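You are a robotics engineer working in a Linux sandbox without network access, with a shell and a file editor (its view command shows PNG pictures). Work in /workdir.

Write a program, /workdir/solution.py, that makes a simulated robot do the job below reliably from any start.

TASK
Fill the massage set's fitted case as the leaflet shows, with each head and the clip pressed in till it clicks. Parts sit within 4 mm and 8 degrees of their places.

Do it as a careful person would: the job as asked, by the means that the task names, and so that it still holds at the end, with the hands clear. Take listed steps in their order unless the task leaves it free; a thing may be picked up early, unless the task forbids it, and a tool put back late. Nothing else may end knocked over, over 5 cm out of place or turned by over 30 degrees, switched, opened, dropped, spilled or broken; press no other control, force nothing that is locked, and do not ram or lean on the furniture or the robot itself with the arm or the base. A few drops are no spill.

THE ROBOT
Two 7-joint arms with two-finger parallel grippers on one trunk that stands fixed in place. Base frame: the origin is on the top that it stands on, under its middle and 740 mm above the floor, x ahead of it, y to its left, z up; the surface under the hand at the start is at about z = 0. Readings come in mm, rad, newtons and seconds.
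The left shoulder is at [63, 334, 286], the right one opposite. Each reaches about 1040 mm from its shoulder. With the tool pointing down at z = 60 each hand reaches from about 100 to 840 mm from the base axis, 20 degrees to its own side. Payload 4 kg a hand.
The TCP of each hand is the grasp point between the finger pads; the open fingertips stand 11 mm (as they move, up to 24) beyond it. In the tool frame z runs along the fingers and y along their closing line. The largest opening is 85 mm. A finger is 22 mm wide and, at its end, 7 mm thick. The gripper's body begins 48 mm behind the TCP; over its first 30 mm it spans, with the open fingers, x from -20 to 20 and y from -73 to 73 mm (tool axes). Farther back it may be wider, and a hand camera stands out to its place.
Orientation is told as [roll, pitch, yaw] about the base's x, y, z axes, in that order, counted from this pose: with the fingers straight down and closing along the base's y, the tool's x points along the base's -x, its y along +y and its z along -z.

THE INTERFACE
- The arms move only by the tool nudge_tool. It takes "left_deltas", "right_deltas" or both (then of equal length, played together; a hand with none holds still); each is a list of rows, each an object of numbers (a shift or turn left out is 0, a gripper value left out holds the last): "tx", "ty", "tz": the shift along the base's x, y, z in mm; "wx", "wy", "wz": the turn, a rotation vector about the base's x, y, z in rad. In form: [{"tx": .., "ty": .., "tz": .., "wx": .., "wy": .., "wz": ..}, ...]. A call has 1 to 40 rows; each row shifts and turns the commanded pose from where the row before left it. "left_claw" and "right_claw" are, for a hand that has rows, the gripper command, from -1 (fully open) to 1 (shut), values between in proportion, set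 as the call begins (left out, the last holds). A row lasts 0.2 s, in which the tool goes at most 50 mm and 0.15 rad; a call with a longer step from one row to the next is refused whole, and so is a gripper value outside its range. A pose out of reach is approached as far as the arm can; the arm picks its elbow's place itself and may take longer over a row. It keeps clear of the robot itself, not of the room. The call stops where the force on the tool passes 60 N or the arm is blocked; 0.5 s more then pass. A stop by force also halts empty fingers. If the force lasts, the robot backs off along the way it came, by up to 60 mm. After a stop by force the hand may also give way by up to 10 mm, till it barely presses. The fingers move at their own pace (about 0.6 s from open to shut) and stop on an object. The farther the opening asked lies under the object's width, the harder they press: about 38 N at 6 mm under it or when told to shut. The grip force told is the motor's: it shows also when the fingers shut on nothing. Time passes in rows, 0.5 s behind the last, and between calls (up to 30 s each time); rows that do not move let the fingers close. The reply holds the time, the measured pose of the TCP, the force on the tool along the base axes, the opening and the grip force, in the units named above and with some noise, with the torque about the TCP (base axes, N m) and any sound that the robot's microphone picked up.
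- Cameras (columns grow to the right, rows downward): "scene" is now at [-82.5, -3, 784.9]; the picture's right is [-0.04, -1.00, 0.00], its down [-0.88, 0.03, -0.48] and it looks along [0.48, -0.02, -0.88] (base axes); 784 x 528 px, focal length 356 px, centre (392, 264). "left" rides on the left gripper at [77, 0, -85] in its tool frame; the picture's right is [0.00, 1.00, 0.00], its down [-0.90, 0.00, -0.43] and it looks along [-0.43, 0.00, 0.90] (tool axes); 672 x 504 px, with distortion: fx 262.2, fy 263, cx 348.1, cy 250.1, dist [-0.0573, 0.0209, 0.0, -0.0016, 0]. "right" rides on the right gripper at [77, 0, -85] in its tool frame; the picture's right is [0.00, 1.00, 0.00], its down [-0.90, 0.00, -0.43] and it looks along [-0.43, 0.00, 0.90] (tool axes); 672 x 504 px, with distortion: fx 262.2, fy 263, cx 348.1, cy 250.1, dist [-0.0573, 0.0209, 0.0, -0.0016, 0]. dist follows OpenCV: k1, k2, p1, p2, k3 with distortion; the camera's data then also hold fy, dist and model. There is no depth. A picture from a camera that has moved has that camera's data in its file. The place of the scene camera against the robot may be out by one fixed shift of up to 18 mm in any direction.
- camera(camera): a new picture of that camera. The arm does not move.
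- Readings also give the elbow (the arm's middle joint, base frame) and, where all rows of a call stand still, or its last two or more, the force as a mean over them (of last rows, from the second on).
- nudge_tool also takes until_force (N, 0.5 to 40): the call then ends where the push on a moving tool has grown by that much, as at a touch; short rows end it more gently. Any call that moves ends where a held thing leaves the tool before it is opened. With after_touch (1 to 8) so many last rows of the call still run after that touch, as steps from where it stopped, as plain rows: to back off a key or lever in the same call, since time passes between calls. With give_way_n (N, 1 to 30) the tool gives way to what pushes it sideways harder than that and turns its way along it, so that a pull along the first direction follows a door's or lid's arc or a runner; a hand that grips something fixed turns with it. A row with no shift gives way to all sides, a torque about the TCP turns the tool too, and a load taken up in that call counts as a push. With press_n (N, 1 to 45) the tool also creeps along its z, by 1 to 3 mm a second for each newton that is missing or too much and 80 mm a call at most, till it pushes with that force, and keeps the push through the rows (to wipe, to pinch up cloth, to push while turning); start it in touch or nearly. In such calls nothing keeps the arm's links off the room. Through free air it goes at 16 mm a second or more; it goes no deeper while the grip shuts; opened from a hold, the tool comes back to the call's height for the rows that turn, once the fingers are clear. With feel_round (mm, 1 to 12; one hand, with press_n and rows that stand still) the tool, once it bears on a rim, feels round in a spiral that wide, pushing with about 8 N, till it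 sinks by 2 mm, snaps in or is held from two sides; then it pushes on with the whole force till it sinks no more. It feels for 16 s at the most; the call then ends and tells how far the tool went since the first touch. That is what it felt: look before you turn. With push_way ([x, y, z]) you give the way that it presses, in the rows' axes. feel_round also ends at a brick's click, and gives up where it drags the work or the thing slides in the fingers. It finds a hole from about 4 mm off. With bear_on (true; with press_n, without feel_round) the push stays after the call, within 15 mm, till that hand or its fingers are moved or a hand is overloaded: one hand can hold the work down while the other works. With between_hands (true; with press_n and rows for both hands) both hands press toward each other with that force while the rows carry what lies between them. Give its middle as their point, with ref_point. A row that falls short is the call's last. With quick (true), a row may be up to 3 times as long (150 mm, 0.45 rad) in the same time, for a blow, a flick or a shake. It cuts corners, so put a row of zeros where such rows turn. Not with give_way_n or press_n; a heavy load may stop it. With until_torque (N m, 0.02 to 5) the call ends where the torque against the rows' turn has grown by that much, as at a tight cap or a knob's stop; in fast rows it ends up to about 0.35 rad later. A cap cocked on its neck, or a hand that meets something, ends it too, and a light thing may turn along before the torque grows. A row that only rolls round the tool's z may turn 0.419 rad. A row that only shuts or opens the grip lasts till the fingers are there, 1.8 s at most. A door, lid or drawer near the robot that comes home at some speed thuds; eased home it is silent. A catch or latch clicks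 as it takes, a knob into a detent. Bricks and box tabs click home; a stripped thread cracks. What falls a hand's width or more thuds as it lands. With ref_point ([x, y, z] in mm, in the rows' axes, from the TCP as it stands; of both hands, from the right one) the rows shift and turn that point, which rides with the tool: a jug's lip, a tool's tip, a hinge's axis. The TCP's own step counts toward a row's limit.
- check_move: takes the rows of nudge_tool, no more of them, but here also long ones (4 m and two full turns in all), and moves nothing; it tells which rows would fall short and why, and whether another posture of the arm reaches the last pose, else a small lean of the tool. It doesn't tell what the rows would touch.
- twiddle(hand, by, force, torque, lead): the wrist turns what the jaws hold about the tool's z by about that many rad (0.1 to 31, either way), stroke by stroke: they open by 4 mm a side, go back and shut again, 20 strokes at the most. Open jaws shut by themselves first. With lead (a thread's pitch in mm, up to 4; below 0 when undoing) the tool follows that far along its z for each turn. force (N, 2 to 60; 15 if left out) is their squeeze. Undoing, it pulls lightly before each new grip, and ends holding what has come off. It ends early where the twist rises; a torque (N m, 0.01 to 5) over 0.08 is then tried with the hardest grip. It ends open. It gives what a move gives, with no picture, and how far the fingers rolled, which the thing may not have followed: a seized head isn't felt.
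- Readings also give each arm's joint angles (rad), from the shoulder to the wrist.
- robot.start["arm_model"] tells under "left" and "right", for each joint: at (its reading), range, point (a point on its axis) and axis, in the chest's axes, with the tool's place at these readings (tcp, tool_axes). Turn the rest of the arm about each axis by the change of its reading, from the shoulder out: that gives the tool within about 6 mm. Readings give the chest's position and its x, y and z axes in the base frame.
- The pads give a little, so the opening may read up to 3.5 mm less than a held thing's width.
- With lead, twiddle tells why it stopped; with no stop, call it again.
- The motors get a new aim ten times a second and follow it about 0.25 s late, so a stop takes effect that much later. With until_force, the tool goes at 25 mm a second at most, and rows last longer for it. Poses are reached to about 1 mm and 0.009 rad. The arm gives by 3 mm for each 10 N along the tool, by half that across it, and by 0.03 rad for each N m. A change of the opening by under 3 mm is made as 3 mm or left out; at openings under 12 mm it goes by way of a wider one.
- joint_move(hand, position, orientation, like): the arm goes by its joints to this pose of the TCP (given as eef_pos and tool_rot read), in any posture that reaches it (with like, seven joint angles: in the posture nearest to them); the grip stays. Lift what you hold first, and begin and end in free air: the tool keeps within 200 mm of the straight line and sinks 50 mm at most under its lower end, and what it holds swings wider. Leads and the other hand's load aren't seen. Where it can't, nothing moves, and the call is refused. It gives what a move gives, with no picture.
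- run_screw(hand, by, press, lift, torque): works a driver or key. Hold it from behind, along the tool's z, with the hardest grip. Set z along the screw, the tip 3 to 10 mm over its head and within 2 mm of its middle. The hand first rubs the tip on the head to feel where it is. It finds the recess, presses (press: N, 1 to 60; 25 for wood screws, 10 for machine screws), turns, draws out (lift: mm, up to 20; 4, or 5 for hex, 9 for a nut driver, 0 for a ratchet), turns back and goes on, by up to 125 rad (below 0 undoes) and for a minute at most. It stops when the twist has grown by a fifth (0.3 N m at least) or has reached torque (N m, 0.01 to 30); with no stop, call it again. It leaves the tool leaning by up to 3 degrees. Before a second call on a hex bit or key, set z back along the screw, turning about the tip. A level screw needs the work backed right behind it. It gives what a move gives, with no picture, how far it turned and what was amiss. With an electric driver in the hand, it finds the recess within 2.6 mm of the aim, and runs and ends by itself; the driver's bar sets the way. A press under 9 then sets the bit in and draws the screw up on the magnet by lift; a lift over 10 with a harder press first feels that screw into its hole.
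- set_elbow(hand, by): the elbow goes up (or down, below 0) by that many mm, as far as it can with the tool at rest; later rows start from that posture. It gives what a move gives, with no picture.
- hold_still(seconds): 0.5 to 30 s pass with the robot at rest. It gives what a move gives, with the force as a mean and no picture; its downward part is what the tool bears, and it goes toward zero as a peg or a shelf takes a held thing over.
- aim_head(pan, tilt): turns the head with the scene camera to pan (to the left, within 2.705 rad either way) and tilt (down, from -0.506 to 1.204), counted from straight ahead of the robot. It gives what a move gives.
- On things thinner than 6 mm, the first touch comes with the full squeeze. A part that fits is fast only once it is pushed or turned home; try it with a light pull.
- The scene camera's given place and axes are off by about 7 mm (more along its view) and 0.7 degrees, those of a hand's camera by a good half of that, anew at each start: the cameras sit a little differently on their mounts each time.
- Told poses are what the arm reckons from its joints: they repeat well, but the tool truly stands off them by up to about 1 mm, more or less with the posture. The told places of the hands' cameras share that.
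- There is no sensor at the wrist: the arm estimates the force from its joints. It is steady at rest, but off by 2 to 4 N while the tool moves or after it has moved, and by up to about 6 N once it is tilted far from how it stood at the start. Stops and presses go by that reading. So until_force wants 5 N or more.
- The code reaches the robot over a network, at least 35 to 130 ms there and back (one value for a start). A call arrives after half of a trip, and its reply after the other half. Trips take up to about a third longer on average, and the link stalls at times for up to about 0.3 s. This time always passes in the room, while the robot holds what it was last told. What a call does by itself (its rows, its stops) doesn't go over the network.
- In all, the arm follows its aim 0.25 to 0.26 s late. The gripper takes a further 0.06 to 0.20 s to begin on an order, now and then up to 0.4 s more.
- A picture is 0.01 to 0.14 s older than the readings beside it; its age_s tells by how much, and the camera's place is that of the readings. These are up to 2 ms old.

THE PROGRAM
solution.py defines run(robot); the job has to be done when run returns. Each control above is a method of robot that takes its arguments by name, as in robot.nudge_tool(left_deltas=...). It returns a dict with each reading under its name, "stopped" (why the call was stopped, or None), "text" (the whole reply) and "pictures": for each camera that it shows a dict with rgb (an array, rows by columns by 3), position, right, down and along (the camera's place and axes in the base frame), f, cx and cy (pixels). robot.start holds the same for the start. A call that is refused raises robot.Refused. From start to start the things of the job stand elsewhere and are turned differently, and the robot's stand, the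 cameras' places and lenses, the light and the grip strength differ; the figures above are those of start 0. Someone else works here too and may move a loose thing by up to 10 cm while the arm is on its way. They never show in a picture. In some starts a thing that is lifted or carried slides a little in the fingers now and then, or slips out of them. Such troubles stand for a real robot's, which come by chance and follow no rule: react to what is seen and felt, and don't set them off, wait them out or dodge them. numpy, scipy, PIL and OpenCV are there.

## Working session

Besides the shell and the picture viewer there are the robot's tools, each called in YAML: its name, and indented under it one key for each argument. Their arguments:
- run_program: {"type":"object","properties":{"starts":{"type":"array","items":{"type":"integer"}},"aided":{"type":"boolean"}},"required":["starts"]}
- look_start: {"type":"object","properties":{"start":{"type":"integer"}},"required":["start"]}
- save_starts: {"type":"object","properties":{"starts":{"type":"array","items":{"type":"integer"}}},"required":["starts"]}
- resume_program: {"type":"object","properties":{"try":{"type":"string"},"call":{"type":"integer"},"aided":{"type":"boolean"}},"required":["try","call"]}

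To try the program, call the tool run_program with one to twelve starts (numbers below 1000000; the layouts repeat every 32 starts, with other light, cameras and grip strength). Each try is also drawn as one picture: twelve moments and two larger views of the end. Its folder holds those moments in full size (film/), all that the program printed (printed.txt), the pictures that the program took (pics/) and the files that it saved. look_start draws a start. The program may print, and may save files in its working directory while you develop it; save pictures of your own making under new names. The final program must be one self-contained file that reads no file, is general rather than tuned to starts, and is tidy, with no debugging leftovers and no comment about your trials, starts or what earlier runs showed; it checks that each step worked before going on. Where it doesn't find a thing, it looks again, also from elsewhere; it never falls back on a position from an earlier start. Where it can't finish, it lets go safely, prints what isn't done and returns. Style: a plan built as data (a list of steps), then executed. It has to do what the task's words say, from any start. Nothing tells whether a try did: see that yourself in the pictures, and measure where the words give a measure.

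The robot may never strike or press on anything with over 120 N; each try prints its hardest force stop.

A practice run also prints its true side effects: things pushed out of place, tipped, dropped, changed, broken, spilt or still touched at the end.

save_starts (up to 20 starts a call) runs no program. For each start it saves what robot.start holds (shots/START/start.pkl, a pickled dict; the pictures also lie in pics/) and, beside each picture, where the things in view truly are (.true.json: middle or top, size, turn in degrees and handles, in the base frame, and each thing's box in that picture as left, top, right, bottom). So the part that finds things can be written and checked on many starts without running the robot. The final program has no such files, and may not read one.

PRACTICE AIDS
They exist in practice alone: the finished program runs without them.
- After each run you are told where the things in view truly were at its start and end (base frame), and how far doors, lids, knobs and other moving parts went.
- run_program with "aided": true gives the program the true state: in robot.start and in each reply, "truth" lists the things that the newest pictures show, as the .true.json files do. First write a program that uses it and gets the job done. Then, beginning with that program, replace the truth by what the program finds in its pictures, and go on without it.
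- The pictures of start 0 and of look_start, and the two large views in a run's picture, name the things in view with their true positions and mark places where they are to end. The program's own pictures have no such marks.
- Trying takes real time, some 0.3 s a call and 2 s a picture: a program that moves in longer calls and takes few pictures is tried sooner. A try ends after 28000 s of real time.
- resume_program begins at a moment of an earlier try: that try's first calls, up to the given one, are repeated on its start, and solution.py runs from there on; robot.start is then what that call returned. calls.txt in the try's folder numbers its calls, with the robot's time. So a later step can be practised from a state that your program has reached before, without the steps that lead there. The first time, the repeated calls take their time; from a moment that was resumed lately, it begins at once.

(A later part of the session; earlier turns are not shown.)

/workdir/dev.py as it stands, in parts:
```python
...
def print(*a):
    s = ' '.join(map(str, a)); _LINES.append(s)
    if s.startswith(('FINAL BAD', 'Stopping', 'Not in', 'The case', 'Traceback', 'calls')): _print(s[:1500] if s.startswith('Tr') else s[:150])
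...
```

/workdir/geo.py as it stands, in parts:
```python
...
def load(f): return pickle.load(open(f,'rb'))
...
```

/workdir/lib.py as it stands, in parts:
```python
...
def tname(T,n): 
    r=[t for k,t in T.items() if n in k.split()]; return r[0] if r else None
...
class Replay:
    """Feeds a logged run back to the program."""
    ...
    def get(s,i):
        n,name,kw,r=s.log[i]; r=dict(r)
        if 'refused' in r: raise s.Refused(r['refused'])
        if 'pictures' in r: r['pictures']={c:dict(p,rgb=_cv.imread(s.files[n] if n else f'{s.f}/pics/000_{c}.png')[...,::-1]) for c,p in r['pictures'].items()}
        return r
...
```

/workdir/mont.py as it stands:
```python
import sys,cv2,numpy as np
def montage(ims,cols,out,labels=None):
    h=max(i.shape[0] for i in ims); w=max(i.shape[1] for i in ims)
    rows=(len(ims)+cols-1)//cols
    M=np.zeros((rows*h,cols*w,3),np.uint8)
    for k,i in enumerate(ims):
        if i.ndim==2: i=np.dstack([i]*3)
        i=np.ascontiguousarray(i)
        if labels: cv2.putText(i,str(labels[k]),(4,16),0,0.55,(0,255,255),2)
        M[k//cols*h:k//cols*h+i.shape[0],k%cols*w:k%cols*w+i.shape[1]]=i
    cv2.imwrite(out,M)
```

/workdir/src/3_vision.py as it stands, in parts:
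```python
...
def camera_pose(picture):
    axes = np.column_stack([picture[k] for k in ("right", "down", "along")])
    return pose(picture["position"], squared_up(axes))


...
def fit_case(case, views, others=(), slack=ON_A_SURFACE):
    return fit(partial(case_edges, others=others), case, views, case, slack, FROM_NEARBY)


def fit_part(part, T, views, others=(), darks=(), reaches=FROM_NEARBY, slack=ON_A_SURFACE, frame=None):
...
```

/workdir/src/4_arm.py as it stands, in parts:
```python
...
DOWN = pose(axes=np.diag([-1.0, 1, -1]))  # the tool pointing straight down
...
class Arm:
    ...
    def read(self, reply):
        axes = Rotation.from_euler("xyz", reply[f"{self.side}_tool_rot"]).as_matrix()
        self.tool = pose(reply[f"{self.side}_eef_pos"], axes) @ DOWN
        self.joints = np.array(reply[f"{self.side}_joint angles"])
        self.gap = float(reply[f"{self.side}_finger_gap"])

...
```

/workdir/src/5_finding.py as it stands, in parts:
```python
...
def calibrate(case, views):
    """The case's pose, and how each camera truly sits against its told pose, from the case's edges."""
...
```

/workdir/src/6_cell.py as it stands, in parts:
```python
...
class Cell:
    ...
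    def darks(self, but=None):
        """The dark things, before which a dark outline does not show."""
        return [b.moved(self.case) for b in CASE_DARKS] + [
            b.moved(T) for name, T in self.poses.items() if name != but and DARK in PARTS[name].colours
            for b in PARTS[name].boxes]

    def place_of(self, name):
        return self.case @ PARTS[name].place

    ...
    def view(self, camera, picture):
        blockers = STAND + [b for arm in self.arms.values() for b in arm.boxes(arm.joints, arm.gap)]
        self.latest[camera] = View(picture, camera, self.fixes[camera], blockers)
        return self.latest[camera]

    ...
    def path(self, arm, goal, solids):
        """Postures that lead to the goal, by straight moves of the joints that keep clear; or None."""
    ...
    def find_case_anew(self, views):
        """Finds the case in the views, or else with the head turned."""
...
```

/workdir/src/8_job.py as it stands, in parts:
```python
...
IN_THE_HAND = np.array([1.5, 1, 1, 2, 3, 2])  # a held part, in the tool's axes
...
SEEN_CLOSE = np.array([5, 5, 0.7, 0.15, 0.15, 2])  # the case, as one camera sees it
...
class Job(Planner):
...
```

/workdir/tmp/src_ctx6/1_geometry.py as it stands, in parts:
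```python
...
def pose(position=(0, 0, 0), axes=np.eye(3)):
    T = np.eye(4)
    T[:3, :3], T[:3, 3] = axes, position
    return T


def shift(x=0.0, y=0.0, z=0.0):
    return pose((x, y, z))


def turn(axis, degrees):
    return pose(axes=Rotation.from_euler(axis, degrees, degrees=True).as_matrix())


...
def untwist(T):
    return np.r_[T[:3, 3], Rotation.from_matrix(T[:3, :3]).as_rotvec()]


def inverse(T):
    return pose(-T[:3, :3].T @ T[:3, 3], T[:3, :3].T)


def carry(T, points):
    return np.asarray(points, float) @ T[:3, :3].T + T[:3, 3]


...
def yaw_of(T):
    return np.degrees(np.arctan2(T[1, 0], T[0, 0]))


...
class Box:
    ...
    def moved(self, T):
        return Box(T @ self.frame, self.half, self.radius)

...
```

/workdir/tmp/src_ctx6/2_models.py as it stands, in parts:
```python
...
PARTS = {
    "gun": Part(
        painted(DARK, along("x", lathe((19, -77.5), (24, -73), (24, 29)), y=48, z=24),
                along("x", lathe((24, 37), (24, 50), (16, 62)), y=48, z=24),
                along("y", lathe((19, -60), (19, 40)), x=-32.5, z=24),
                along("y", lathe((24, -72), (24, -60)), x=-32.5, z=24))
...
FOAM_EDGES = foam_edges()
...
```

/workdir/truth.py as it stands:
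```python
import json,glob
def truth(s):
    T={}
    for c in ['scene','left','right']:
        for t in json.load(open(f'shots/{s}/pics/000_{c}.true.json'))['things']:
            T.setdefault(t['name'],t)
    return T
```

```bash
cd /workdir && for f in runs/02[2-8]_*; do echo -n "$(basename $f): "; awk '/===== battery/,/SEAT battery/' $f/dbg.txt | grep -E "refit|load " | sed -E 's/^\[[0-9]+ [0-9]+s\] +//; s/\([0-9.]+ n[0-9]+ [0-9./]+\) ?//g; s/gap.*//' | head -3 | tr '\n' '|'; awk '/===== battery/,/SEAT battery/' $f/dbg.txt | grep -oE "bottom [0-9.]+" | head -1; done | cut -c1-200
```

```text
022_start33: refit [-0.3 -1.2 -0.6]|refit [ 0.1 -1.9 -0.7]|load 1 [ 0.6  0.8  0.4 -0.   0.4  0. ] err [-0.6 -0.5 -0.1] tilt 1/0 |bottom 26.7
022_start34: 022_start36: refit [ 0.4 -1.4 -0.6]|refit [ 0.7 -1.6 -0.6]|load 1 [ 2.6  0.2  1.8  0.2 -0.6  0.1] err [1.5 0.2 3.3] tilt 1/1 |bottom 15.0
022_start38: refit [ 0.4 -1.3 -0.8]|refit [-0.7 -1.  -0.8]|load 1 [-0.3  0.  -0.   0.4  0.3 -0.2] err [-1.4 -1.3 -0.8] tilt 0/0 |bottom 27.4
022_start40: 022_start41: refit [ 0.1  0.6 -0.7]|refit [ 0.7  1.4 -0.7]|load 1 [-1.1  0.2 -0.2 -0.3  0.2 -0. ] err [1.9 0.5 0.4] tilt 0/0 |bottom 12.2
023_start40: refit [ 0.2  3.1 -0.7]|refit [-1.   3.7 -0.8]|load 1 [-0.4  0.7 -0.1 -1.2 -0.2  0.3] err [ 2.3 -1.  -0.7] tilt 1/10 |bottom 25.2
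023_start42: refit [ 1.1  0.8 -1.1]|refit [ 0.8  1.3 -1.1]|load 1 [-1.6 -1.  -0.3 -5.5  0.6  0. ] err [-0.2  1.9  0.1] tilt 6/8 |bottom 27.2
023_start44: refit [ 0.1 -0.4 -0.1]|refit [ 0.1  0.4 -0.2]|load 1 [-1.8  0.1 -0.3 -0.9  0.5  0.1] err [1.  0.6 0.9] tilt 1/2 |bottom 13.0
024_start46: refit [-1.2 -0.8 -0.7]|refit [-3.3 -0.2 -0.7]|load 1 [-0.9 -0.  -0.  -0.2 -0.3 -0.1] err [ 0.4 -2.1  0.5] tilt 0/0 |bottom 28.2
024_start49: refit [ 0.9  0.9 -0.6]|refit [ 1.6  1.9 -0.6]|load 1 [-1.1 -0.1 -0.3  0.1 -0.1  0.3] err [-0.1  1.  -0.4] tilt 0/0 |bottom 28.1
024_start51: refit [-0.9 -1.7 -0.7]|refit [-1.6 -2.6 -0.8]|load 1 [-0.9  0.5 -0.1  0.3  0.4 -0.1] err [-3.1 -0.5 -0. ] tilt 0/0 |bottom 12.1
024_start53: refit [ 0.9  0.5 -0.4]|refit [ 1.4  1.1 -0.4]|load 1 [-1.1  0.5 -0.2  0.   0.2  0.7] err [1.7 0.5 0. ] tilt 0/0 |bottom 12.3
024_start66: refit [-1.4 -0.2 -0.6]|refit [-2.3 -0.  -0.7]|load 1 [-0.4  0.7  0.1  0.3 -0.5 -0.1] err [-2.1 -0.2 -0.4] tilt 1/0 |bottom 26.2
024_start72: refit [-0.7 -0.6 -0.7]|refit [-1.4  0.3 -0.7]|load 1 [-1.4  0.  -0.2 -0.  -0.4  0.1] err [-2.4 -0.4  0.9] tilt 0/0 |bottom 28.1
025_start65: refit [-0.5 -2.3 -0.8]|refit [-0.1 -2.8 -0.8]|load 1 [ 0.1  1.2 -0.   0.  -0.3 -0.1] err [-1.9 -1.3 -1.4] tilt 0/0 |bottom 26.9
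025_start67: refit [-0.9 -0.3 -0.8]|refit [-1.8 -1.1 -0.8]|refit [-3.7 -2.5 -0.1]|bottom 49.2
025_start70: refit [-2.4 -0.4 -0.8]|refit [-4.  -0.4 -0.8]|025_start75: refit [ 0.3 -1.2 -0.6]|refit [ 0.2 -2.3 -0.6]|refit [ 1.8 -0.4 -2.5]|bottom 25.9
026_start64: refit [-0.1 -0.1 -0.7]|refit [-0.8  0.4 -0.7]|load 1 [-0.7  0.3 -0.  -0.   0.7 -0. ] err [-0.3  1.2  0.2] tilt 1/0 |bottom 27.7
026_start68: refit [-0.5  0.7 -0.7]|refit [-1.4  1.3 -0.7]|load 1 [-0.8  0.5 -0.1 -0.   0.   0. ] err [ 1.6  0.8 -0.4] tilt 0/0 |bottom 12.1
026_start69: refit [ 1.   0.3 -0.6]|refit [ 0.5  1.  -0.6]|load 1 [-0.6 -0.2  0.2 -0.1  0.3 -0.1] err [ 0.5 -1.2  0.2] tilt 0/0 |bottom 11.7
026_start71: refit [ 0.9  0.1 -0.5]|refit [ 0.6  1.4 -0.5]|load 1 [-0.9  0.2 -0.1  0.2 -0.2  0.1] err [-0.4 -0.3  0.7] tilt 0/0 |bottom 12.3
026_start73: refit [ 0.6  0.1 -0.7]|refit [ 0.8  1.2 -0.7]|load 1 [-1.2 -0.  -0.2  0.4  0.4 -0. ] err [ 1.8 -0.6 -0.1] tilt 1/0 |bottom 12.2
026_start74: refit [-0.5  0.1 -0.5]|refit [-0.5  1.2 -0.5]|load 1 [-1.2  0.2 -0.3  0.4 -0.1  0.1] err [-0.1  2.1  0.5] tilt 1/0 |bottom 27.1
027_start76: refit [-0.3  0.4 -0.7]|refit [-0.4  0.5 -0.7]|load 1 [-0.5  0.6 -0.  -0.4  0.3 -0. ] err [ 1.6 -0.1  0.1] tilt 1/0 |bottom 11.8
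027_start77: 027_start78: refit [ 0.9 -0.1 -0.6]|refit [ 3.2 -0.4 -0.6]|load 1 [-1.2  0.3 -0.3 -0.   0.3  0.2] err [-0.1 -1.5 -0.4] tilt 0/0 |bottom 28.2
027_start79: refit [ 0.7  1.  -0.6]|refit [ 1.3  1.6 -0.6]|load 1 [-0.9  0.6 -0.1 -0.3  0.2 -0. ] err [2.  1.  0.3] tilt 0/0 |bottom 12.4
027_start80: refit [-0.9 -0.8 -0.7]|refit [-1.1 -1.6 -0.7]|load 1 [-0.1  0.5  0.2  0.1 -0.2 -0. ] err [-0.5 -0.5 -0.3] tilt 0/0 |bottom 11.7
027_start81: refit [-0.6 -0.2 -0.7]|refit [-1.  -0.7 -0.7]|load 1 [-0.5  0.1 -0.1  0.3  0.2  0. ] err [-0.4  1.4 -0. ] tilt 1/0 |bottom 26.8
028_start77: refit [-1.1 -1.  -0.7]|refit [-1.4 -1.  -0.7]|load 1 [ 0. -0.  0.  0. -0. -0.] err [-1.5  0.1  0.5] tilt 0/0 |bottom 27.6
028_start82: refit [ 0.4 -1.4 -0.7]|refit [ 0.8 -1.9 -0.7]|load 1 [-0. -0. -0.  0. -0.  0.] err [-1.7 -0.1 -0.5] tilt 0/0 |bottom 26.9
028_start83: refit [-0.3 -0.8 -0.8]|refit [-0.7 -1.9 -0.8]|load 1 [-0.5  0.4 -0.2  0.  -0.3 -0. ] err [-1.4 -0.8  0. ] tilt 1/0 |bottom 26.6
028_start84: refit [-1.2 -1.6 -0.7]|refit [-1.8 -1.8 -0.7]|load 1 [ 0.4  0.4  0.1 -0.2 -0.2 -0.2] err [-2.2 -0.3 -1. ] tilt 0/0 |bottom 26.6
028_start85: refit [-0.1 -0.1 -0.6]|refit [ 0.8 -0.  -0.6]|load 1 [-0.8  0.5 -0.   0.1  0.4 -0.2] err [0.9 0.9 0.6] tilt 0/0 |bottom 11.9
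```

```bash
cd /workdir && cat > tmp/bias.py <<'E'
import sys; sys.path.insert(0,'/workdir')
from lib import *
import collections
E=collections.defaultdict(list)
for f in sorted(glob.glob('/workdir/runs/02[0-46-8]_*')):
    log=pickle.load(open(f+'/log.pkl','rb')); rec=pickle.load(open(f+'/rec.pkl','rb'))
    L={n:(a,k,r) for n,a,k,r in log}; seen=set()
    for i,(n,kind,name,T,eye) in enumerate(rec):
        if kind=='load' and i+2<len(rec) and rec[i+1][1]=='case' and rec[i+2][1]=='case' and name not in seen:
            seen.add(name); k=i+2
            while k+1<len(rec) and rec[k+1][1]=='case': k+=1
            m=rec[k][0]; a,kw,r=L[m]; side=kw['camera']; tr={t['name']:t for t in r['truth']}; t=tname(tr,name); c=tr.get('fitted case')
            if not t or not c: continue
            def tool(r): return pose(r[side+'_eef_pos'],Rotation.from_euler('xyz',r[side+'_tool_rot']).as_matrix())@DOWN
            tl=tool(r); P=tl@inverse(tool(L[n][2]))@T; C=rec[k][3]; p=PARTS[name]
            ep=carry(P,p.middle)-t['centre']
            Ct=shift(*c['centre'][:2])@turn('z',yaw_of(C)); ec=carry(C@p.place,p.middle)-carry(Ct@p.place,p.middle)
            nx=L[m+2][2]; z=(tool(nx)@inverse(tl)@P)[2,3]
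            E[name].append(np.r_[ep@tl[:3,:3],ec@tl[:3,:3],(ep-ec)@tl[:3,:3],z,side=='left'])
for n,v in E.items():
    v=np.array(v); print(n,len(v),'part',v[:,:3].mean(0),'case',v[:,3:6].mean(0),'rel',v[:,6:9].mean(0),'sd',v[:,6:9].std(0),'rim',(v[:,9]>22).mean().round(2))
for n in ('battery','gun','charger','bottle'):
    v=np.array(E[n]); print(n); print('  rim ',v[v[:,9]>22][:,6:8].T.round(1)); print('  in  ',v[v[:,9]<=22][:,6:8].T.round(1))
E
python tmp/bias.py
```

```text
Traceback (most recent call last):
  File "/workdir/tmp/bias.py", line 15, in <module>
    tl=tool(r); P=tl@inverse(tool(L[n][2]))@T; C=rec[k][3]; p=PARTS[name]
  File "/workdir/tmp/bias.py", line 14, in tool
    def tool(r): return pose(r[side+'_eef_pos'],Rotation.from_euler('xyz',r[side+'_tool_rot']).as_matrix())@DOWN
                             ~^^^^^^^^^^^^^^^^^
KeyError: 'left_eef_pos'
```

```bash
cd /workdir && python - <<'E'
s=open('tmp/bias.py').read()
s=s.replace("            def tool(r): return","            def tool(r):\n                n=[k for k in L if L[k][2] is r][0]\n                while side+'_eef_pos' not in L[n][2]: n-=1\n                r=L[n][2]; return")
open('tmp/bias.py','w').write(s)
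E
python tmp/bias.py
```

```text
gun 44 part [-1.13  0.05 -0.51] case [ 0.18  0.26 -0.34] rel [-1.31 -0.22 -0.17] sd [0.91 0.54 0.72] rim 0.14
clip 44 part [-0.28  0.11 -0.31] case [-0.09  0.26 -0.28] rel [-0.19 -0.15 -0.03] sd [0.72 0.45 0.95] rim 0.16
ball 44 part [-0.7   0.24 -1.27] case [-0.19  0.34 -0.09] rel [-0.51 -0.1  -1.18] sd [0.63 0.67 0.63] rim 0.14
flat 44 part [-0.8   0.19 -1.09] case [ 0.17  0.15 -0.27] rel [-0.97  0.04 -0.82] sd [0.68 0.53 0.76] rim 0.07
bullet 44 part [-1.29  0.35 -1.34] case [ 0.05  0.11 -0.32] rel [-1.35  0.24 -1.03] sd [0.71 0.46 0.88] rim 0.11
fork 42 part [-0.94  0.16 -1.21] case [-0.07  0.13 -0.28] rel [-0.87  0.03 -0.93] sd [0.83 0.4  0.84] rim 0.17
cushion 42 part [-0.59  0.16 -1.29] case [-0.06  0.14 -0.21] rel [-0.53  0.02 -1.08] sd [0.73 0.44 0.84] rim 0.33
wedge 41 part [-0.77  0.29 -1.11] case [ 0.07  0.27 -0.19] rel [-0.84  0.02 -0.92] sd [0.78 0.59 1.01] rim 0.34
dome 41 part [-0.7   0.32 -0.94] case [ 0.01  0.28 -0.22] rel [-0.71  0.04 -0.72] sd [0.7  0.46 0.84] rim 0.34
battery 40 part [-1.41  0.23  0.  ] case [-0.17  0.29 -0.37] rel [-1.24 -0.05  0.38] sd [0.62 0.51 0.72] rim 0.52
charger 40 part [-1.18  0.26 -0.6 ] case [-0.08  0.26 -0.28] rel [-1.11 -0.   -0.32] sd [0.69 0.54 1.08] rim 0.62
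bottle 40 part [-1.44  0.16 -0.93] case [-0.04  0.11 -0.37] rel [-1.39  0.05 -0.55] sd [0.74 0.54 0.85] rim 0.68
battery
  rim  [[-1.8 -2.8 -2.2 -1.1 -1.6 -1.3 -1.  -1.1 -0.7 -1.3 -1.7 -2.  -2.2 -0.5 -1.4 -2.  -1.5 -2.  -1.  -1.  -2.1]
 [-0.7 -0.2  0.  -0.2  0.3 -0.2 -0.2 -0.7 -0.8 -0.3  0.   1.3 -0.6 -0.3  0.1  0.2  0.8 -0.7 -0.   0.3 -0.1]]
  in   [[-1.2 -1.2 -0.4 -0.9  0.1 -0.7  0.4 -1.1 -0.7 -1.8 -0.8 -1.5 -1.1 -0.7 -1.2 -1.5 -1.  -0.9 -1.1]
 [ 0.4 -0.7 -0.6  1.2 -0.2  0.1 -0.8  0.3  0.4 -0.  -0.2  0.4 -0.1  0.2  0.  -0.8  0.1  0.7 -0.5]]
gun
  rim  [[-1.1 -0.8 -1.3 -1.4 -0.8 -1.6]
 [-0.5 -0.6 -0.7 -0.6 -0.6  0. ]]
  in   [[-1.9 -0.9 -0.3 -1.3 -0.5 -0.8 -2.8 -3.2 -0.4 -3.8 -1.8 -0.8 -0.8 -2.4 -0.9 -0.8 -0.4 -0.6 -1.2 -1.2 -1.3 -0.9 -1.3 -2.4 -1.1 -0.4 -0.8 -1.6 -0.8 -0.3 -1.3 -0.7 -3.5 -0.5  0.2 -2.  -1.8 -3.2]
 [-0.4  0.5 -0.8  0.8  0.3 -1.1 -1.1 -1.1 -0.9 -0.1  1.1  0.  -0.3 -0.5  0.8 -0.1 -0.1  0.1 -0.5 -0.6  0.   0.3 -0.6  0.2 -0.5 -0.7 -0.7  0.7 -0.2  0.3  0.3  0.2 -0.2  0.2 -1.3 -0.2 -0.2 -0.1]]
charger
  rim  [[-0.3 -2.1 -1.3 -2.6 -0.7 -0.2 -0.9 -2.  -0.7 -1.3 -0.8 -0.3 -1.3 -1.1 -2.5 -0.7 -1.3 -1.6 -1.5 -0.4 -1.8 -0.8 -0.4 -1.  -2.2]
 [ 0.7  0.5 -0.1 -0.5 -0.4 -0.  -0.1  0.2  0.6 -0.8 -0.2  0.8 -1.3 -0.1  0.2  0.6  0.2 -0.5  0.9 -0.9  0.1 -1.  -0.   0.6 -0.2]]
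  in   [[-1.1 -0.8 -1.7  0.4 -1.1 -1.5 -0.9 -0.5 -1.4 -1.3 -0.6 -0.8 -1.5  0.4 -2.1]
 [ 0.  -0.6  0.5  0.1  0.4 -0.1 -0.5  0.2  0.5 -0.3  0.4  0.4 -1.2  0.4  0.2]]
bottle
  rim  [[-1.5 -1.7 -1.6 -2.1 -1.  -1.5 -1.6 -1.5 -1.4 -1.4 -2.1 -2.4 -2.1 -1.7 -1.2 -0.6 -2.6 -1.9 -1.4 -1.6 -2.2 -0.6 -2.3 -1.8 -1.  -1.2 -2.5]
 [ 0.8  0.9 -0.4  0.1  0.7  0.3 -0.3 -0.5 -0.1 -0.5 -0.3  0.1  0.6  0.2  0.9  0.   0.7  0.1  0.  -0.1 -0.1  0.4  0.  -0.3  0.1 -0.2 -1.1]]
  in   [[-2.6 -1.7 -0.9 -0.2 -0.2  0.6 -0.4 -1.5  0.2 -1.3 -0.5 -1.  -1.7]
 [-0.5 -0.9  0.7  0.1  0.7  0.9 -0.9 -0.5  0.3 -0.9 -0.1  1.   0.1]]
```

```bash
cd /workdir && cat > tmp/bias2.py <<'E'
import sys; sys.path.insert(0,'/workdir')
from lib import *
import collections
F=collections.defaultdict(list); E=collections.defaultdict(list)
for f in sorted(glob.glob('/workdir/runs/02[0-46-8]_*')):
    log=pickle.load(open(f+'/log.pkl','rb')); rec=pickle.load(open(f+'/rec.pkl','rb'))
    L={n:(a,k,r) for n,a,k,r in log}; seen=set()
    def tool(n,side):
        while side+'_eef_pos' not in L[n][2]: n-=1
        r=L[n][2]; return pose(r[side+'_eef_pos'],Rotation.from_euler('xyz',r[side+'_tool_rot']).as_matrix())@DOWN
    for i,(n,kind,name,T,eye) in enumerate(rec):
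        a,kw,r=L[n]
        if a!='camera': continue
        side=kw['camera']
        if side not in seen: seen.add(side); F[side].append(untwist(inverse(camera_pose(r['pictures'][side]))@eye)*[1,1,1,57.3,57.3,57.3])
        t=tname({t['name']:t for t in r['truth']},name)
        if kind=='refit' and t:
            tl=tool(n,side); e=(carry(T,PARTS[name].middle)-t['centre'])@tl[:3,:3]
            if np.abs(e).max()<5: E[name,tl[2,3]>80].append(e)
for s,v in F.items(): print(s,len(v),np.mean(v,0),np.std(v,0))
for k,v in sorted(E.items()): print(k,len(v),np.mean(v,0),np.std(v,0))
E
python tmp/bias2.py
```

```text
left 44 [ 0.32  1.27 -1.07 -0.11  0.   -0.07] [1.99 2.57 5.44 0.23 0.21 0.22]
right 44 [ 0.39  0.53 -0.1  -0.09  0.05  0.01] [2.41 2.03 4.08 0.24 0.22 0.27]
('ball', np.False_) 48 [-1.61  0.17 -0.36] [0.93 0.51 0.62]
('ball', np.True_) 52 [-0.64 -0.04 -0.47] [0.6  0.53 0.49]
('battery', np.False_) 40 [-1.69  0.15  0.8 ] [0.83 0.57 0.41]
('battery', np.True_) 41 [-0.82  0.02  0.74] [0.81 0.62 0.38]
('bottle', np.False_) 42 [-1.45  0.19 -0.01] [0.99 0.65 0.73]
('bottle', np.True_) 42 [-0.93  0.03  0.01] [0.8  0.72 0.72]
('bullet', np.False_) 48 [-1.25  0.2  -0.43] [1.32 0.57 0.74]
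('bullet', np.True_) 53 [-0.71  0.11 -0.44] [0.89 0.58 0.67]
('charger', np.False_) 40 [-1.98  0.34 -0.12] [0.91 0.53 0.52]
('charger', np.True_) 41 [-0.99  0.26 -0.16] [0.68 0.63 0.33]
('clip', np.False_) 52 [-1.7   0.19 -0.39] [0.89 0.91 0.58]
('clip', np.True_) 55 [-0.7   0.06 -0.34] [1.04 0.65 0.55]
('cushion', np.False_) 47 [-1.23  0.26  0.16] [0.86 0.5  0.45]
('cushion', np.True_) 47 [-0.58  0.09  0.14] [0.81 0.55 0.43]
('dome', np.False_) 45 [-1.46  0.19 -0.19] [0.93 0.69 0.61]
('dome', np.True_) 45 [-1.09  0.01 -0.19] [0.85 0.67 0.58]
('flat', np.False_) 45 [-1.41  0.3  -0.41] [0.94 0.64 0.3 ]
('flat', np.True_) 47 [-1.15  0.14 -0.35] [0.85 0.72 0.33]
('fork', np.False_) 46 [-1.39  0.31 -0.17] [0.87 0.56 0.5 ]
('fork', np.True_) 46 [-0.55  0.24 -0.16] [0.7  0.63 0.47]
('gun', np.False_) 47 [-1.68  0.35  0.11] [1.09 0.88 0.47]
('gun', np.True_) 49 [-0.37  0.21  0.01] [0.9  0.75 0.24]
('wedge', np.False_) 48 [-1.6   0.32 -0.26] [0.95 0.61 0.52]
('wedge', np.True_) 50 [-0.85  0.23 -0.3 ] [0.8  0.7  0.35]
```

```bash
cd /workdir && grep -h "found" runs/025_*/dbg.txt | cut -c1-220
```

```text
[98 244s]  found [0.6 0.6 2.1] {'name': 'holding clip', 'centre': [403.0, -18.0, 38.0], 'size': [82.0, 20.0, 54.0], 'yaw': -128.0, 'tilt': 90, 'foot_top_z': [28.0, 48.0]}
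[161 358s]  found [-0.1  1.1  1.7] {'name': 'ball head', 'centre': [314.0, -52.0, 44.0], 'size': [38.0, 38.0, 66.0], 'yaw': -119.0, 'tilt': 78, 'foot_top_z': [15.0, 73.0]}
[222 479s]  found [-0.8  0.3  1.2] {'name': 'flat head', 'centre': [324.0, -150.0, 15.0], 'size': [36.0, 36.0, 52.0], 'yaw': -144.0, 'tilt': 78, 'foot_top_z': [-12.0, 42.0]}
[333 699s]  found [-2.2  0.1  0.2] {'name': 'fork head', 'centre': [205.0, -90.0, 10.0], 'size': [36.0, 20.0, 66.0], 'yaw': -102.0, 'tilt': 94, 'foot_top_z': [-3.0, 22.0]}
[439 906s]  found [ 0.  -0.6 -0.8] {'name': 'wedge head', 'centre': [541.0, 190.0, 18.0], 'size': [34.0, 22.0, 66.0], 'yaw': -144.0, 'tilt': 74, 'foot_top_z': [-10.0, 46.0]}
   REFUSED 451 joint_move it found no way there; nothing moved
[475 984s]  found [-0.9 -0.4 -1.1] {'name': 'wedge head', 'centre': [183.0, 84.0, 16.0], 'size': [34.0, 22.0, 66.0], 'yaw': 89.0, 'tilt': 79, 'foot_top_z': [-7.0, 39.0]}
[544 1108s]  found [ 0.1 -1.7  1.6] {'name': 'dome head', 'centre': [429.0, 129.0, 42.0], 'size': [30.0, 30.0, 51.0], 'yaw': -8.0, 'tilt': 81, 'foot_top_z': [17.0, 67.0]}
[555 1132s]  found [ 0.  -1.7  1.2] {'name': 'dome head', 'centre': [429.0, 129.0, 42.0], 'size': [30.0, 30.0, 51.0], 'yaw': -8.0, 'tilt': 81, 'foot_top_z': [17.0, 67.0]}
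[612 1250s]  found [-0.3 -1.5 -1.5] {'name': 'charger', 'centre': [417.0, -169.0, 15.0], 'size': [45.0, 29.0, 64.0], 'yaw': 168.0, 'tilt': 90, 'foot_top_z': [0.0, 29.0]}
[102 234s]  found [-0.4  0.8 -0. ] {'name': 'holding clip', 'centre': [482.0, 50.0, 34.0], 'size': [82.0, 20.0, 54.0], 'yaw': -19.0, 'tilt': 63, 'foot_top_z': [-1.0, 69.0]}
[251 622s]  found [ 0.3 -1.2 -0.3] {'name': 'flat head', 'centre': [233.0, -55.0, 15.0], 'size': [36.0, 36.0, 52.0], 'yaw': 97.0, 'tilt': 78, 'foot_top_z': [-8.0, 39.0]}
[315 740s]  found [-0.1 -0.   2.1] {'name': 'bullet head', 'centre': [332.0, 226.0, 40.0], 'size': [24.0, 24.0, 68.0], 'yaw': -64.0, 'tilt': 90, 'foot_top_z': [27.0, 53.0]}
[385 876s]  found [0.4 0.3 1.4] {'name': 'fork head', 'centre': [114.0, 202.0, 10.0], 'size': [36.0, 20.0, 66.0], 'yaw': -126.0, 'tilt': 94, 'foot_top_z': [-3.0, 22.0]}
[463 1023s]  found [-24.6   3.  -13.5] {'name': 'cushion head', 'centre': [382.0, 261.0, 65.0], 'size': [35.0, 35.0, 58.0], 'yaw': -165.0, 'tilt': 124, 'foot_top_z': [32.0, 98.0]}
[497 1102s]  found [ 0.3 -0.4  2.1] {'name': 'cushion head', 'centre': [322.0, -58.0, 18.0], 'size': [35.0, 35.0, 58.0], 'yaw': 88.0, 'tilt': 90, 'foot_top_z': [0.0, 36.0]}
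[562 1221s]  found [0.  0.  1.7] {'name': 'wedge head', 'centre': [383.0, -25.0, 16.0], 'size': [34.0, 22.0, 66.0], 'yaw': 2.0, 'tilt': 79, 'foot_top_z': [-7.0, 39.0]}
[650 1408s]  found [-0.5 -1.1  1.9] {'name': 'dome head', 'centre': [324.0, -170.0, 13.0], 'size': [30.0, 30.0, 51.0], 'yaw': -116.0, 'tilt': 81, 'foot_top_z': [-11.0, 38.0]}
[727 1564s]  found [-0.5  0.7 -0.1] {'name': 'battery pack', 'centre': [319.0, 58.0, 46.0], 'size': [35.0, 92.0, 35.0], 'yaw': -55.0, 'tilt': 0, 'foot_top_z': [28.0, 63.0]}
[961 1989s]  found [-11.    7.9   0.8] {'name': 'charger', 'centre': [319.0, 129.0, 48.0], 'size': [45.0, 29.0, 64.0], 'yaw': 103.0, 'tilt': 84, 'foot_top_z': [28.0, 67.0]}
[994 2060s]  found [ -7.5 -11.8   0.6] {'name': 'charger', 'centre': [317.0, 130.0, 48.0], 'size': [45.0, 29.0, 64.0], 'yaw': 101.0, 'tilt': 79, 'foot_top_z': [28.0, 68.0]}
[1063 2217s]  found [-18.9  -1.9   1.9] {'name': 'charger', 'centre': [312.0, 122.0, 43.0], 'size': [45.0, 29.0, 64.0], 'yaw': 96.0, 'tilt': 90, 'foot_top_z': [28.0, 57.0]}
[1150 2388s]  found [ 0.3 -3.  -2.3] {'name': 'charger', 'centre': [226.0, -42.0, 15.0], 'size': [45.0, 29.0, 64.0], 'yaw': 58.0, 'tilt': 90, 'foot_top_z': [0.0, 29.0]}
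[61 179s]  found [-1.2  0.4  3.1] {'name': 'display massage gun', 'centre': [331.0, 136.0, 52.0], 'size': [155.0, 144.0, 48.0], 'yaw': 122.0, 'tilt': 1, 'foot_top_z': [26.0, 78.0]}
[168 384s]  found [-0.1  0.1  0.4] {'name': 'ball head', 'centre': [46.0, -66.0, 16.0], 'size': [38.0, 38.0, 66.0], 'yaw': 95.0, 'tilt': 78, 'foot_top_z': [-13.0, 45.0]}
[219 508s]  found [-1.1 -0.   2.5] {'name': 'ball head', 'centre': [314.0, 205.0, 35.0], 'size': [38.0, 38.0, 66.0], 'yaw': 169.0, 'tilt': 107, 'foot_top_z': [4.0, 67.0]}
   REFUSED 231 joint_move it found no way there; nothing moved
[283 644s]  found [0.  1.  2.6] {'name': 'flat head', 'centre': [320.0, 81.0, 43.0], 'size': [36.0, 36.0, 52.0], 'yaw': -124.0, 'tilt': 78, 'foot_top_z': [19.0, 68.0]}
[344 761s]  found [0.1 1.9 2.7] {'name': 'bullet head', 'centre': [289.0, 132.0, 40.0], 'size': [24.0, 24.0, 68.0], 'yaw': -138.0, 'tilt': 90, 'foot_top_z': [24.0, 56.0]}
   REFUSED 356 joint_move it found no way there; nothing moved
[417 890s]  found [-1.3  0.5  2.7] {'name': 'fork head', 'centre': [432.0, 131.0, 37.0], 'size': [36.0, 20.0, 66.0], 'yaw': -167.0, 'tilt': 92, 'foot_top_z': [26.0, 49.0]}
   REFUSED 430 joint_move it found no way there; nothing moved
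[475 986s]  found [1.6 0.9 1.2] {'name': 'cushion head', 'centre': [595.0, -275.0, 16.0], 'size': [35.0, 35.0, 58.0], 'yaw': -116.0, 'tilt': 77, 'foot_top_z': [-15.0, 47.0]}
   REFUSED 520 joint_move it found no way there; nothing moved
[579 1171s]  found [-1.5  0.1  2.7] {'name': 'dome head', 'centre': [267.0, 204.0, 36.0], 'size': [30.0, 30.0, 51.0], 'yaw': 86.0, 'tilt': 134, 'foot_top_z': [4.0, 68.0]}
[679 1384s]  found [336.1 385.3 -57. ] {'name': 'battery pack', 'centre': [366.0, 359.0, 77.0], 'size': [35.0, 92.0, 35.0], 'yaw': -89.0, 'tilt': 11, 'foot_top_z': [51.0, 104.0]}
[735 1541s]  found [342.1 378.2 -59.2] {'name': 'battery pack', 'centre': [366.0, 359.0, 77.0], 'size': [35.0, 92.0, 35.0], 'yaw': -89.0, 'tilt': 11, 'foot_top_z': [51.0, 104.0]}
[761 1612s]  found [-8.1 -5.6 -6.9] {'name': 'charger', 'centre': [298.0, 233.0, 60.0], 'size': [45.0, 29.0, 64.0], 'yaw': -143.0, 'tilt': 0, 'foot_top_z': [28.0, 92.0]}
[818 1738s]  found [-0.4  1.3  0.9] {'name': 'charger', 'centre': [278.0, 116.0, 38.0], 'size': [45.0, 29.0, 64.0], 'yaw': -87.0, 'tilt': 84, 'foot_top_z': [12.0, 64.0]}
[886 1870s]  found [-1.7  0.8  1.9] {'name': 'oil bottle', 'centre': [331.0, 103.0, 49.0], 'size': [32.0, 32.0, 75.0], 'yaw': -97.0, 'tilt': 58, 'foot_top_z': [10.0, 88.0]}
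[60 169s]  found [-1.  -0.6  0.6] {'name': 'display massage gun', 'centre': [234.0, 68.0, 51.0], 'size': [155.0, 144.0, 48.0], 'yaw': 52.0, 'tilt': 19, 'foot_top_z': [-6.0, 108.0]}
[132 321s]  found [0.3 0.8 1.1] {'name': 'holding clip', 'centre': [425.0, -59.0, 40.0], 'size': [82.0, 20.0, 54.0], 'yaw': -14.0, 'tilt': 89, 'foot_top_z': [28.0, 51.0]}
[236 534s]  found [-0.4 -0.2  0.8] {'name': 'flat head', 'centre': [261.0, 53.0, 36.0], 'size': [36.0, 36.0, 52.0], 'yaw': 160.0, 'tilt': 107, 'foot_top_z': [4.0, 68.0]}
[291 639s]  found [0.9 0.2 2.4] {'name': 'bullet head', 'centre': [601.0, -91.0, 12.0], 'size': [24.0, 24.0, 68.0], 'yaw': 171.0, 'tilt': 90, 'foot_top_z': [-5.0, 28.0]}
[315 681s]  found [ 0.7 -0.4  2.3] {'name': 'bullet head', 'centre': [275.0, -35.0, 36.0], 'size': [24.0, 24.0, 68.0], 'yaw': 164.0, 'tilt': 61, 'foot_top_z': [5.0, 68.0]}
[365 784s]  found [0.7 0.5 2.1] {'name': 'fork head', 'centre': [267.0, 52.0, 37.0], 'size': [36.0, 20.0, 66.0], 'yaw': -125.0, 'tilt': 94, 'foot_top_z': [24.0, 51.0]}
[505 1044s]  found [ 0.6 -0.2  1.6] {'name': 'dome head', 'centre': [492.0, 214.0, 14.0], 'size': [30.0, 30.0, 51.0], 'yaw': -13.0, 'tilt': 81, 'foot_top_z': [-11.0, 38.0]}
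[516 1068s]  found [ 0.2 -0.6  1.7] {'name': 'dome head', 'centre': [492.0, 214.0, 14.0], 'size': [30.0, 30.0, 51.0], 'yaw': -13.0, 'tilt': 81, 'foot_top_z': [-11.0, 38.0]}
[536 1128s]  found [-0.3 -0.3  2.6] {'name': 'dome head', 'centre': [489.0, 256.0, 13.0], 'size': [30.0, 30.0, 51.0], 'yaw': 7.0, 'tilt': 81, 'foot_top_z': [-11.0, 38.0]}
   REFUSED 548 joint_move it found no way there; nothing moved
[616 1282s]  found [-1.5 -0.1 -2.5] {'name': 'battery pack', 'centre': [346.0, 374.0, 18.0], 'size': [35.0, 92.0, 35.0], 'yaw': -110.0, 'tilt': 180, 'foot_top_z': [0.0, 35.0]}
[711 1524s]  found [ 28.7 281.9 -31.6] {'name': 'charger', 'centre': [321.0, -10.0, 60.0], 'size': [45.0, 29.0, 64.0], 'yaw': -77.0, 'tilt': 0, 'foot_top_z': [28.0, 92.0]}
[744 1640s]  found [-51.7 286.8 -38.4] {'name': 'charger', 'centre': [321.0, -10.0, 60.0], 'size': [45.0, 29.0, 64.0], 'yaw': -77.0, 'tilt': 0, 'foot_top_z': [28.0, 92.0]}
[782 1744s]  found [ 0.4 -0.2  3. ] {'name': 'oil bottle', 'centre': [260.0, -62.0, 66.0], 'size': [32.0, 32.0, 75.0], 'yaw': 36.0, 'tilt': 0, 'foot_top_z': [28.0, 103.0]}
```

```bash
cd /workdir && cp -r src tmp/src_ctx8 && cp solution.py tmp/solution_final_v1.py && grep -n "FOAM_TOP" src/*.py | cut -c1-170; cat ed.py; cat t_find3.py | head -30
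```

```text
src/2_models.py:3:FOAM_TOP, FLOOR = 30.0, 12.0  # the heights of the foam and of its pockets' floors
src/2_models.py:160:CASE_BOX = box((-190, 190), (-115, 115), (0, FOAM_TOP))
src/2_models.py:161:CASE_DARKS = [box(*zip(patch.min(0), patch.max(0)), (FOAM_TOP - 1, FOAM_TOP))
src/2_models.py:163:CASE_DARKS += [box((s * 186, s * 190), (-115, 115), (0, FOAM_TOP)) for s in (-1, 1)]
src/2_models.py:164:CASE_DARKS += [box((-190, 190), (s * 111, s * 115), (0, FOAM_TOP)) for s in (-1, 1)]
src/2_models.py:175:                points.append((*(a + share * (b - a)), FOAM_TOP))
src/5_finding.py:31:    light, seen = lay_out(view, [np.log(view.grey + 0.05), view.clear(others)], FOAM_TOP)
src/7_ways.py:112:            if (lowest(end, load.width) > FOAM_TOP - (LAST_DROP if load is arm.load else 2.5) and end[2, 2] < -0.8
src/7_ways.py:114:                strokes.append(self.stroke(arm, end, load, [95 * UP], self.beside(load.name, FOAM_TOP), (12, 8)))
src/7_ways.py:133:        level = FOAM_TOP * self.over_case(carry(T, PARTS[name].middle))
src/7_ways.py:151:        T, solids = self.place_of(name), self.beside(name, FOAM_TOP)
src/7_ways.py:231:        level = FOAM_TOP * self.over_case(middle)
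src/8_job.py:51:        places = [(above, FOAM_TOP, self.over_case),
src/8_job.py:289:        arm, above = stroke.arm, shift(z=FOAM_TOP + 4 - FLOOR)
src/8_job.py:310:        return min((arm.tool @ arm.load.pose)[2, 3] - FLOOR, lowest(arm.tool, arm.gap) - FOAM_TOP)
import os; os.chdir('/workdir')
import glob
def sub(f,a,b):
    f=glob.glob(f'src/{f}_*.py')[0] if isinstance(f,int) else f
    s=open(f).read(); assert s.count(a)==1,(f,s.count(a),a); open(f,'w').write(s.replace(a,b))
from lib import *
def surveyed(f):
    c,V,T=logged_views(f); k=[i for i,v in enumerate(V) if v.camera=='scene'][1]+1; c,V,T=logged_views(f,V[k-1].n)
    c.case=c.find_case_anew([v for v in V if v.camera=='scene'])[0]; c.take_bearings(V[:3],12); c.take_bearings(V,0); return c,V,T
if __name__=='__main__':
  ims=[]
  for f in sys.argv[1:]:
    c,V,T=surveyed(f); tc=T['fitted case']; print(f,'case',c.case[:2,3]-tc['centre'][:2],round(yaw_of(c.case)-tc['yaw'],2),{k:untwist(v)*[1,1,1,1e3,1e3,1e3] for k,v in c.fixes.items()})
    0 and print(np.array([(fit_case(c.case,[v]).pose-c.case)[:2,3] for v in V]).T)
    t0=time.time(); S=Search(V,c.scenery()); out=[]
    for n,p in PARTS.items():
        DEBUG.clear(); P=S.find(p,p.rests[:2]); P=P[1]; t=tname(T,n); sc=' '.join(f'{a:.2f}/{f.share:.2f}' for a,f in sorted(DEBUG,key=lambda d:-d[0]*d[1].share)[:2])
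        if P is None: out.append(f'{n} NONE{"" if t else "(unseen)"} {sc}')
        else:
            e=np.linalg.norm(carry(P,p.middle)[:2]-t['centre'][:2]) if t else -1; c.poses[n]=P
            out.append(f'{n} {"BAD" if e>10 or e<0 or (P[2,2]>.9)!=(p.rests[0][2,2]>.9) else ""}{e:.1f} {sc}')
    C=Search(V,c.parts()+c.scenery()).clutter()
    print(round(time.time()-t0),'s',' | '.join(out),flush=True)
    num=den=0
    for v,cl in zip(V,S.clear):
        r=lay_out(v,list(cv2.split(show(v).astype(np.float32)))+[cl],15); num=num+np.dstack(r[:3])*r[3][...,None]; den=den+r[3][...,None]
    im=cv2.resize((num/(den+1e-3)).astype(np.uint8),None,fx=2,fy=2)
    for b,col in [(b,(0,0,255)) for b in C]+[(b,(0,255,0)) for b in c.parts()]:
        q=(b.skin(500)[:,:2]-(XS[0],YS[0]))/2; cv2.polylines(im,[cv2.convexHull(q[:,::-1].round().astype(np.int32))],True,col)
    ims.append(im[::-1,::-1])
  montage(ims,2,'tmp/a.png')
```

```bash
cd /workdir && cat > tmp/foam.py <<'E'
import sys; sys.path.insert(0,'/workdir')
import lib; from lib import *
import collections
top=float(sys.argv[1]); lib.FOAM_TOP=top; lib.FOAM_EDGES[0][:,2]=top
E=collections.defaultdict(list); F=[]
for f in sorted(glob.glob('/workdir/runs/02[678]_*'))[:int(sys.argv[2])]:
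    R=Replay(f.split('/')[-1]); rec=pickle.load(open(f+'/rec.pkl','rb')); j=Job(R)
    want=collections.defaultdict(list)
    for r in rec: want[r[0]].append(r)
    end=min(n for n,k,_,r in R.log if k in('nudge_tool','check_move')); S=[]; cal=False; last={}
    for i,(n,nm,kw,r) in enumerate(R.log):
        if 'refused' in r: continue
        if 'left_eef_pos' in r:
            for arm in j.arms.values(): arm.read(r)
        if not r.get('pictures'): continue
        if n<end-3:
            for cam,p in R.get(i)['pictures'].items(): S.append(j.view(cam,p))
            continue
        if not cal:
            cal=True; j.case=j.find_case_anew([v for v in S if v.camera=='scene'])[0]
            j.case,_=calibrate(j.case,S[:3]); j.case,_=calibrate(j.case,S); j.case,fx=calibrate(j.case,S); j.fixes.update(fx)
            F+=[untwist(fx[s])*[1,1,1,57.3,57.3,57.3] for s in('left','right')]
        if n not in want: continue
        side=kw['camera']; v=j.view(side,R.get(i)['pictures'][side]); tr={t['name']:t for t in r['truth']}; tl=j.arms[side].tool
        for _,kind,name,T,eye in want[n]:
            if kind=='case':
                if 'fitted case' not in tr or tl[2,3]>110: continue
                g=fit_case(j.case,[v],[b.moved(j.place_of(k)) for k in PARTS for b in PARTS[k].boxes if k in last]+[b.moved(tl@last[cur]) for b in PARTS[cur].boxes],slack=SEEN_CLOSE); p=PARTS[cur]
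                Ct=shift(*tr['fitted case']['centre'][:2])@turn('z',yaw_of(g.pose)); E['case'].append((carry(g.pose@p.place,p.middle)-carry(Ct@p.place,p.middle))@tl[:3,:3]); continue
            t=tname(tr,name); p=PARTS[name]
            if not t: continue
            if kind=='refit': g=fit_part(p,T,[v]); key='refit near' if tl[2,3]<80 else 'refit far'
            elif any(w[1]=='case' for w in want[n]):
                cur=name; last[name]=inverse(tl)@T; g=fit_part(p,T,[v],darks=j.darks(),slack=IN_THE_HAND*[2,2,2,1,1,1],frame=tl@shift(z=10)); key='load '+name
            else: continue
            e=(carry(g.pose,p.middle)-t['centre'])@tl[:3,:3]
            if np.abs(e).max()<5: E[key].append(e)
print(top,'fix',np.mean(F,0),np.std(F,0))
for k,v in sorted(E.items()): print('  ',k,len(v),np.mean(v,0),np.std(v,0))
E
(OMP_NUM_THREADS=1 python tmp/foam.py 30 14 > tmp/f30.txt 2>&1 &  OMP_NUM_THREADS=1 python tmp/foam.py 28 14 > tmp/f28.txt 2>&1; wait); cat tmp/f30.txt tmp/f28.txt
```

```text
30.0 fix [-0.27  0.53  0.3  -0.12  0.04 -0.04] [2.46 2.61 3.53 0.22 0.19 0.26]
   case 179 [ 0.03  0.15 -0.22] [0.58 0.54 0.19]
   load ball 14 [-0.63  0.3  -1.25] [0.71 0.49 0.56]
   load battery 15 [-1.59  0.22  0.35] [0.5  0.53 0.45]
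   load bottle 13 [-0.82  0.08 -1.62] [0.94 0.62 0.84]
   load bullet 14 [-1.05  0.25 -1.52] [0.71 0.5  0.93]
   load charger 13 [-0.63 -0.01 -0.95] [0.8  0.45 0.78]
   load clip 14 [-0.14  0.14 -0.49] [0.68 0.49 0.49]
   load cushion 14 [-0.25  0.08 -1.84] [0.53 0.52 0.54]
   load dome 13 [-0.43  0.03 -0.94] [0.64 0.49 0.94]
   load flat 14 [-1.07  0.25 -0.9 ] [0.87 0.45 0.63]
   load fork 13 [-0.81  0.05 -1.19] [0.63 0.52 0.44]
   load gun 14 [-0.98 -0.22 -1.13] [0.69 0.61 0.61]
   load wedge 13 [-0.26  0.15 -1.06] [0.54 0.55 0.59]
   refit far 175 [-0.69 -0.01 -0.1 ] [0.79 0.6  0.44]
   refit near 168 [-1.53  0.16 -0.12] [0.91 0.62 0.51]
28.0 fix [-0.26 -0.32  2.11 -0.12  0.04 -0.03] [2.46 2.62 3.53 0.22 0.19 0.26]
   case 179 [ 0.04  0.16 -0.22] [0.59 0.54 0.2 ]
   load ball 14 [ 0.18  0.39 -0.33] [0.73 0.49 0.53]
   load battery 15 [-1.    0.31  1.32] [0.55 0.47 0.54]
   load bottle 13 [-0.1   0.07 -0.71] [0.9  0.62 0.53]
   load bullet 14 [-0.23  0.26 -0.52] [0.69 0.53 0.94]
   load charger 13 [-0.16 -0.02 -0.02] [0.88 0.46 0.62]
   load clip 14 [0.51 0.14 0.63] [0.71 0.48 0.49]
   load cushion 14 [ 0.46  0.1  -0.69] [0.51 0.53 0.54]
   load dome 13 [0.29 0.05 0.19] [0.64 0.51 0.92]
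   load flat 14 [-0.4   0.25  0.26] [0.96 0.45 0.64]
   load fork 13 [-0.05  0.05 -0.1 ] [0.7  0.55 0.43]
   load gun 14 [-0.37 -0.29 -0.13] [0.68 0.61 0.69]
   load wedge 13 [0.45 0.16 0.05] [0.52 0.55 0.6 ]
   refit far 175 [ 0.07  0.01 -0.09] [0.78 0.61 0.42]
   refit near 170 [-0.1   0.17 -0.11] [0.91 0.58 0.55]
```

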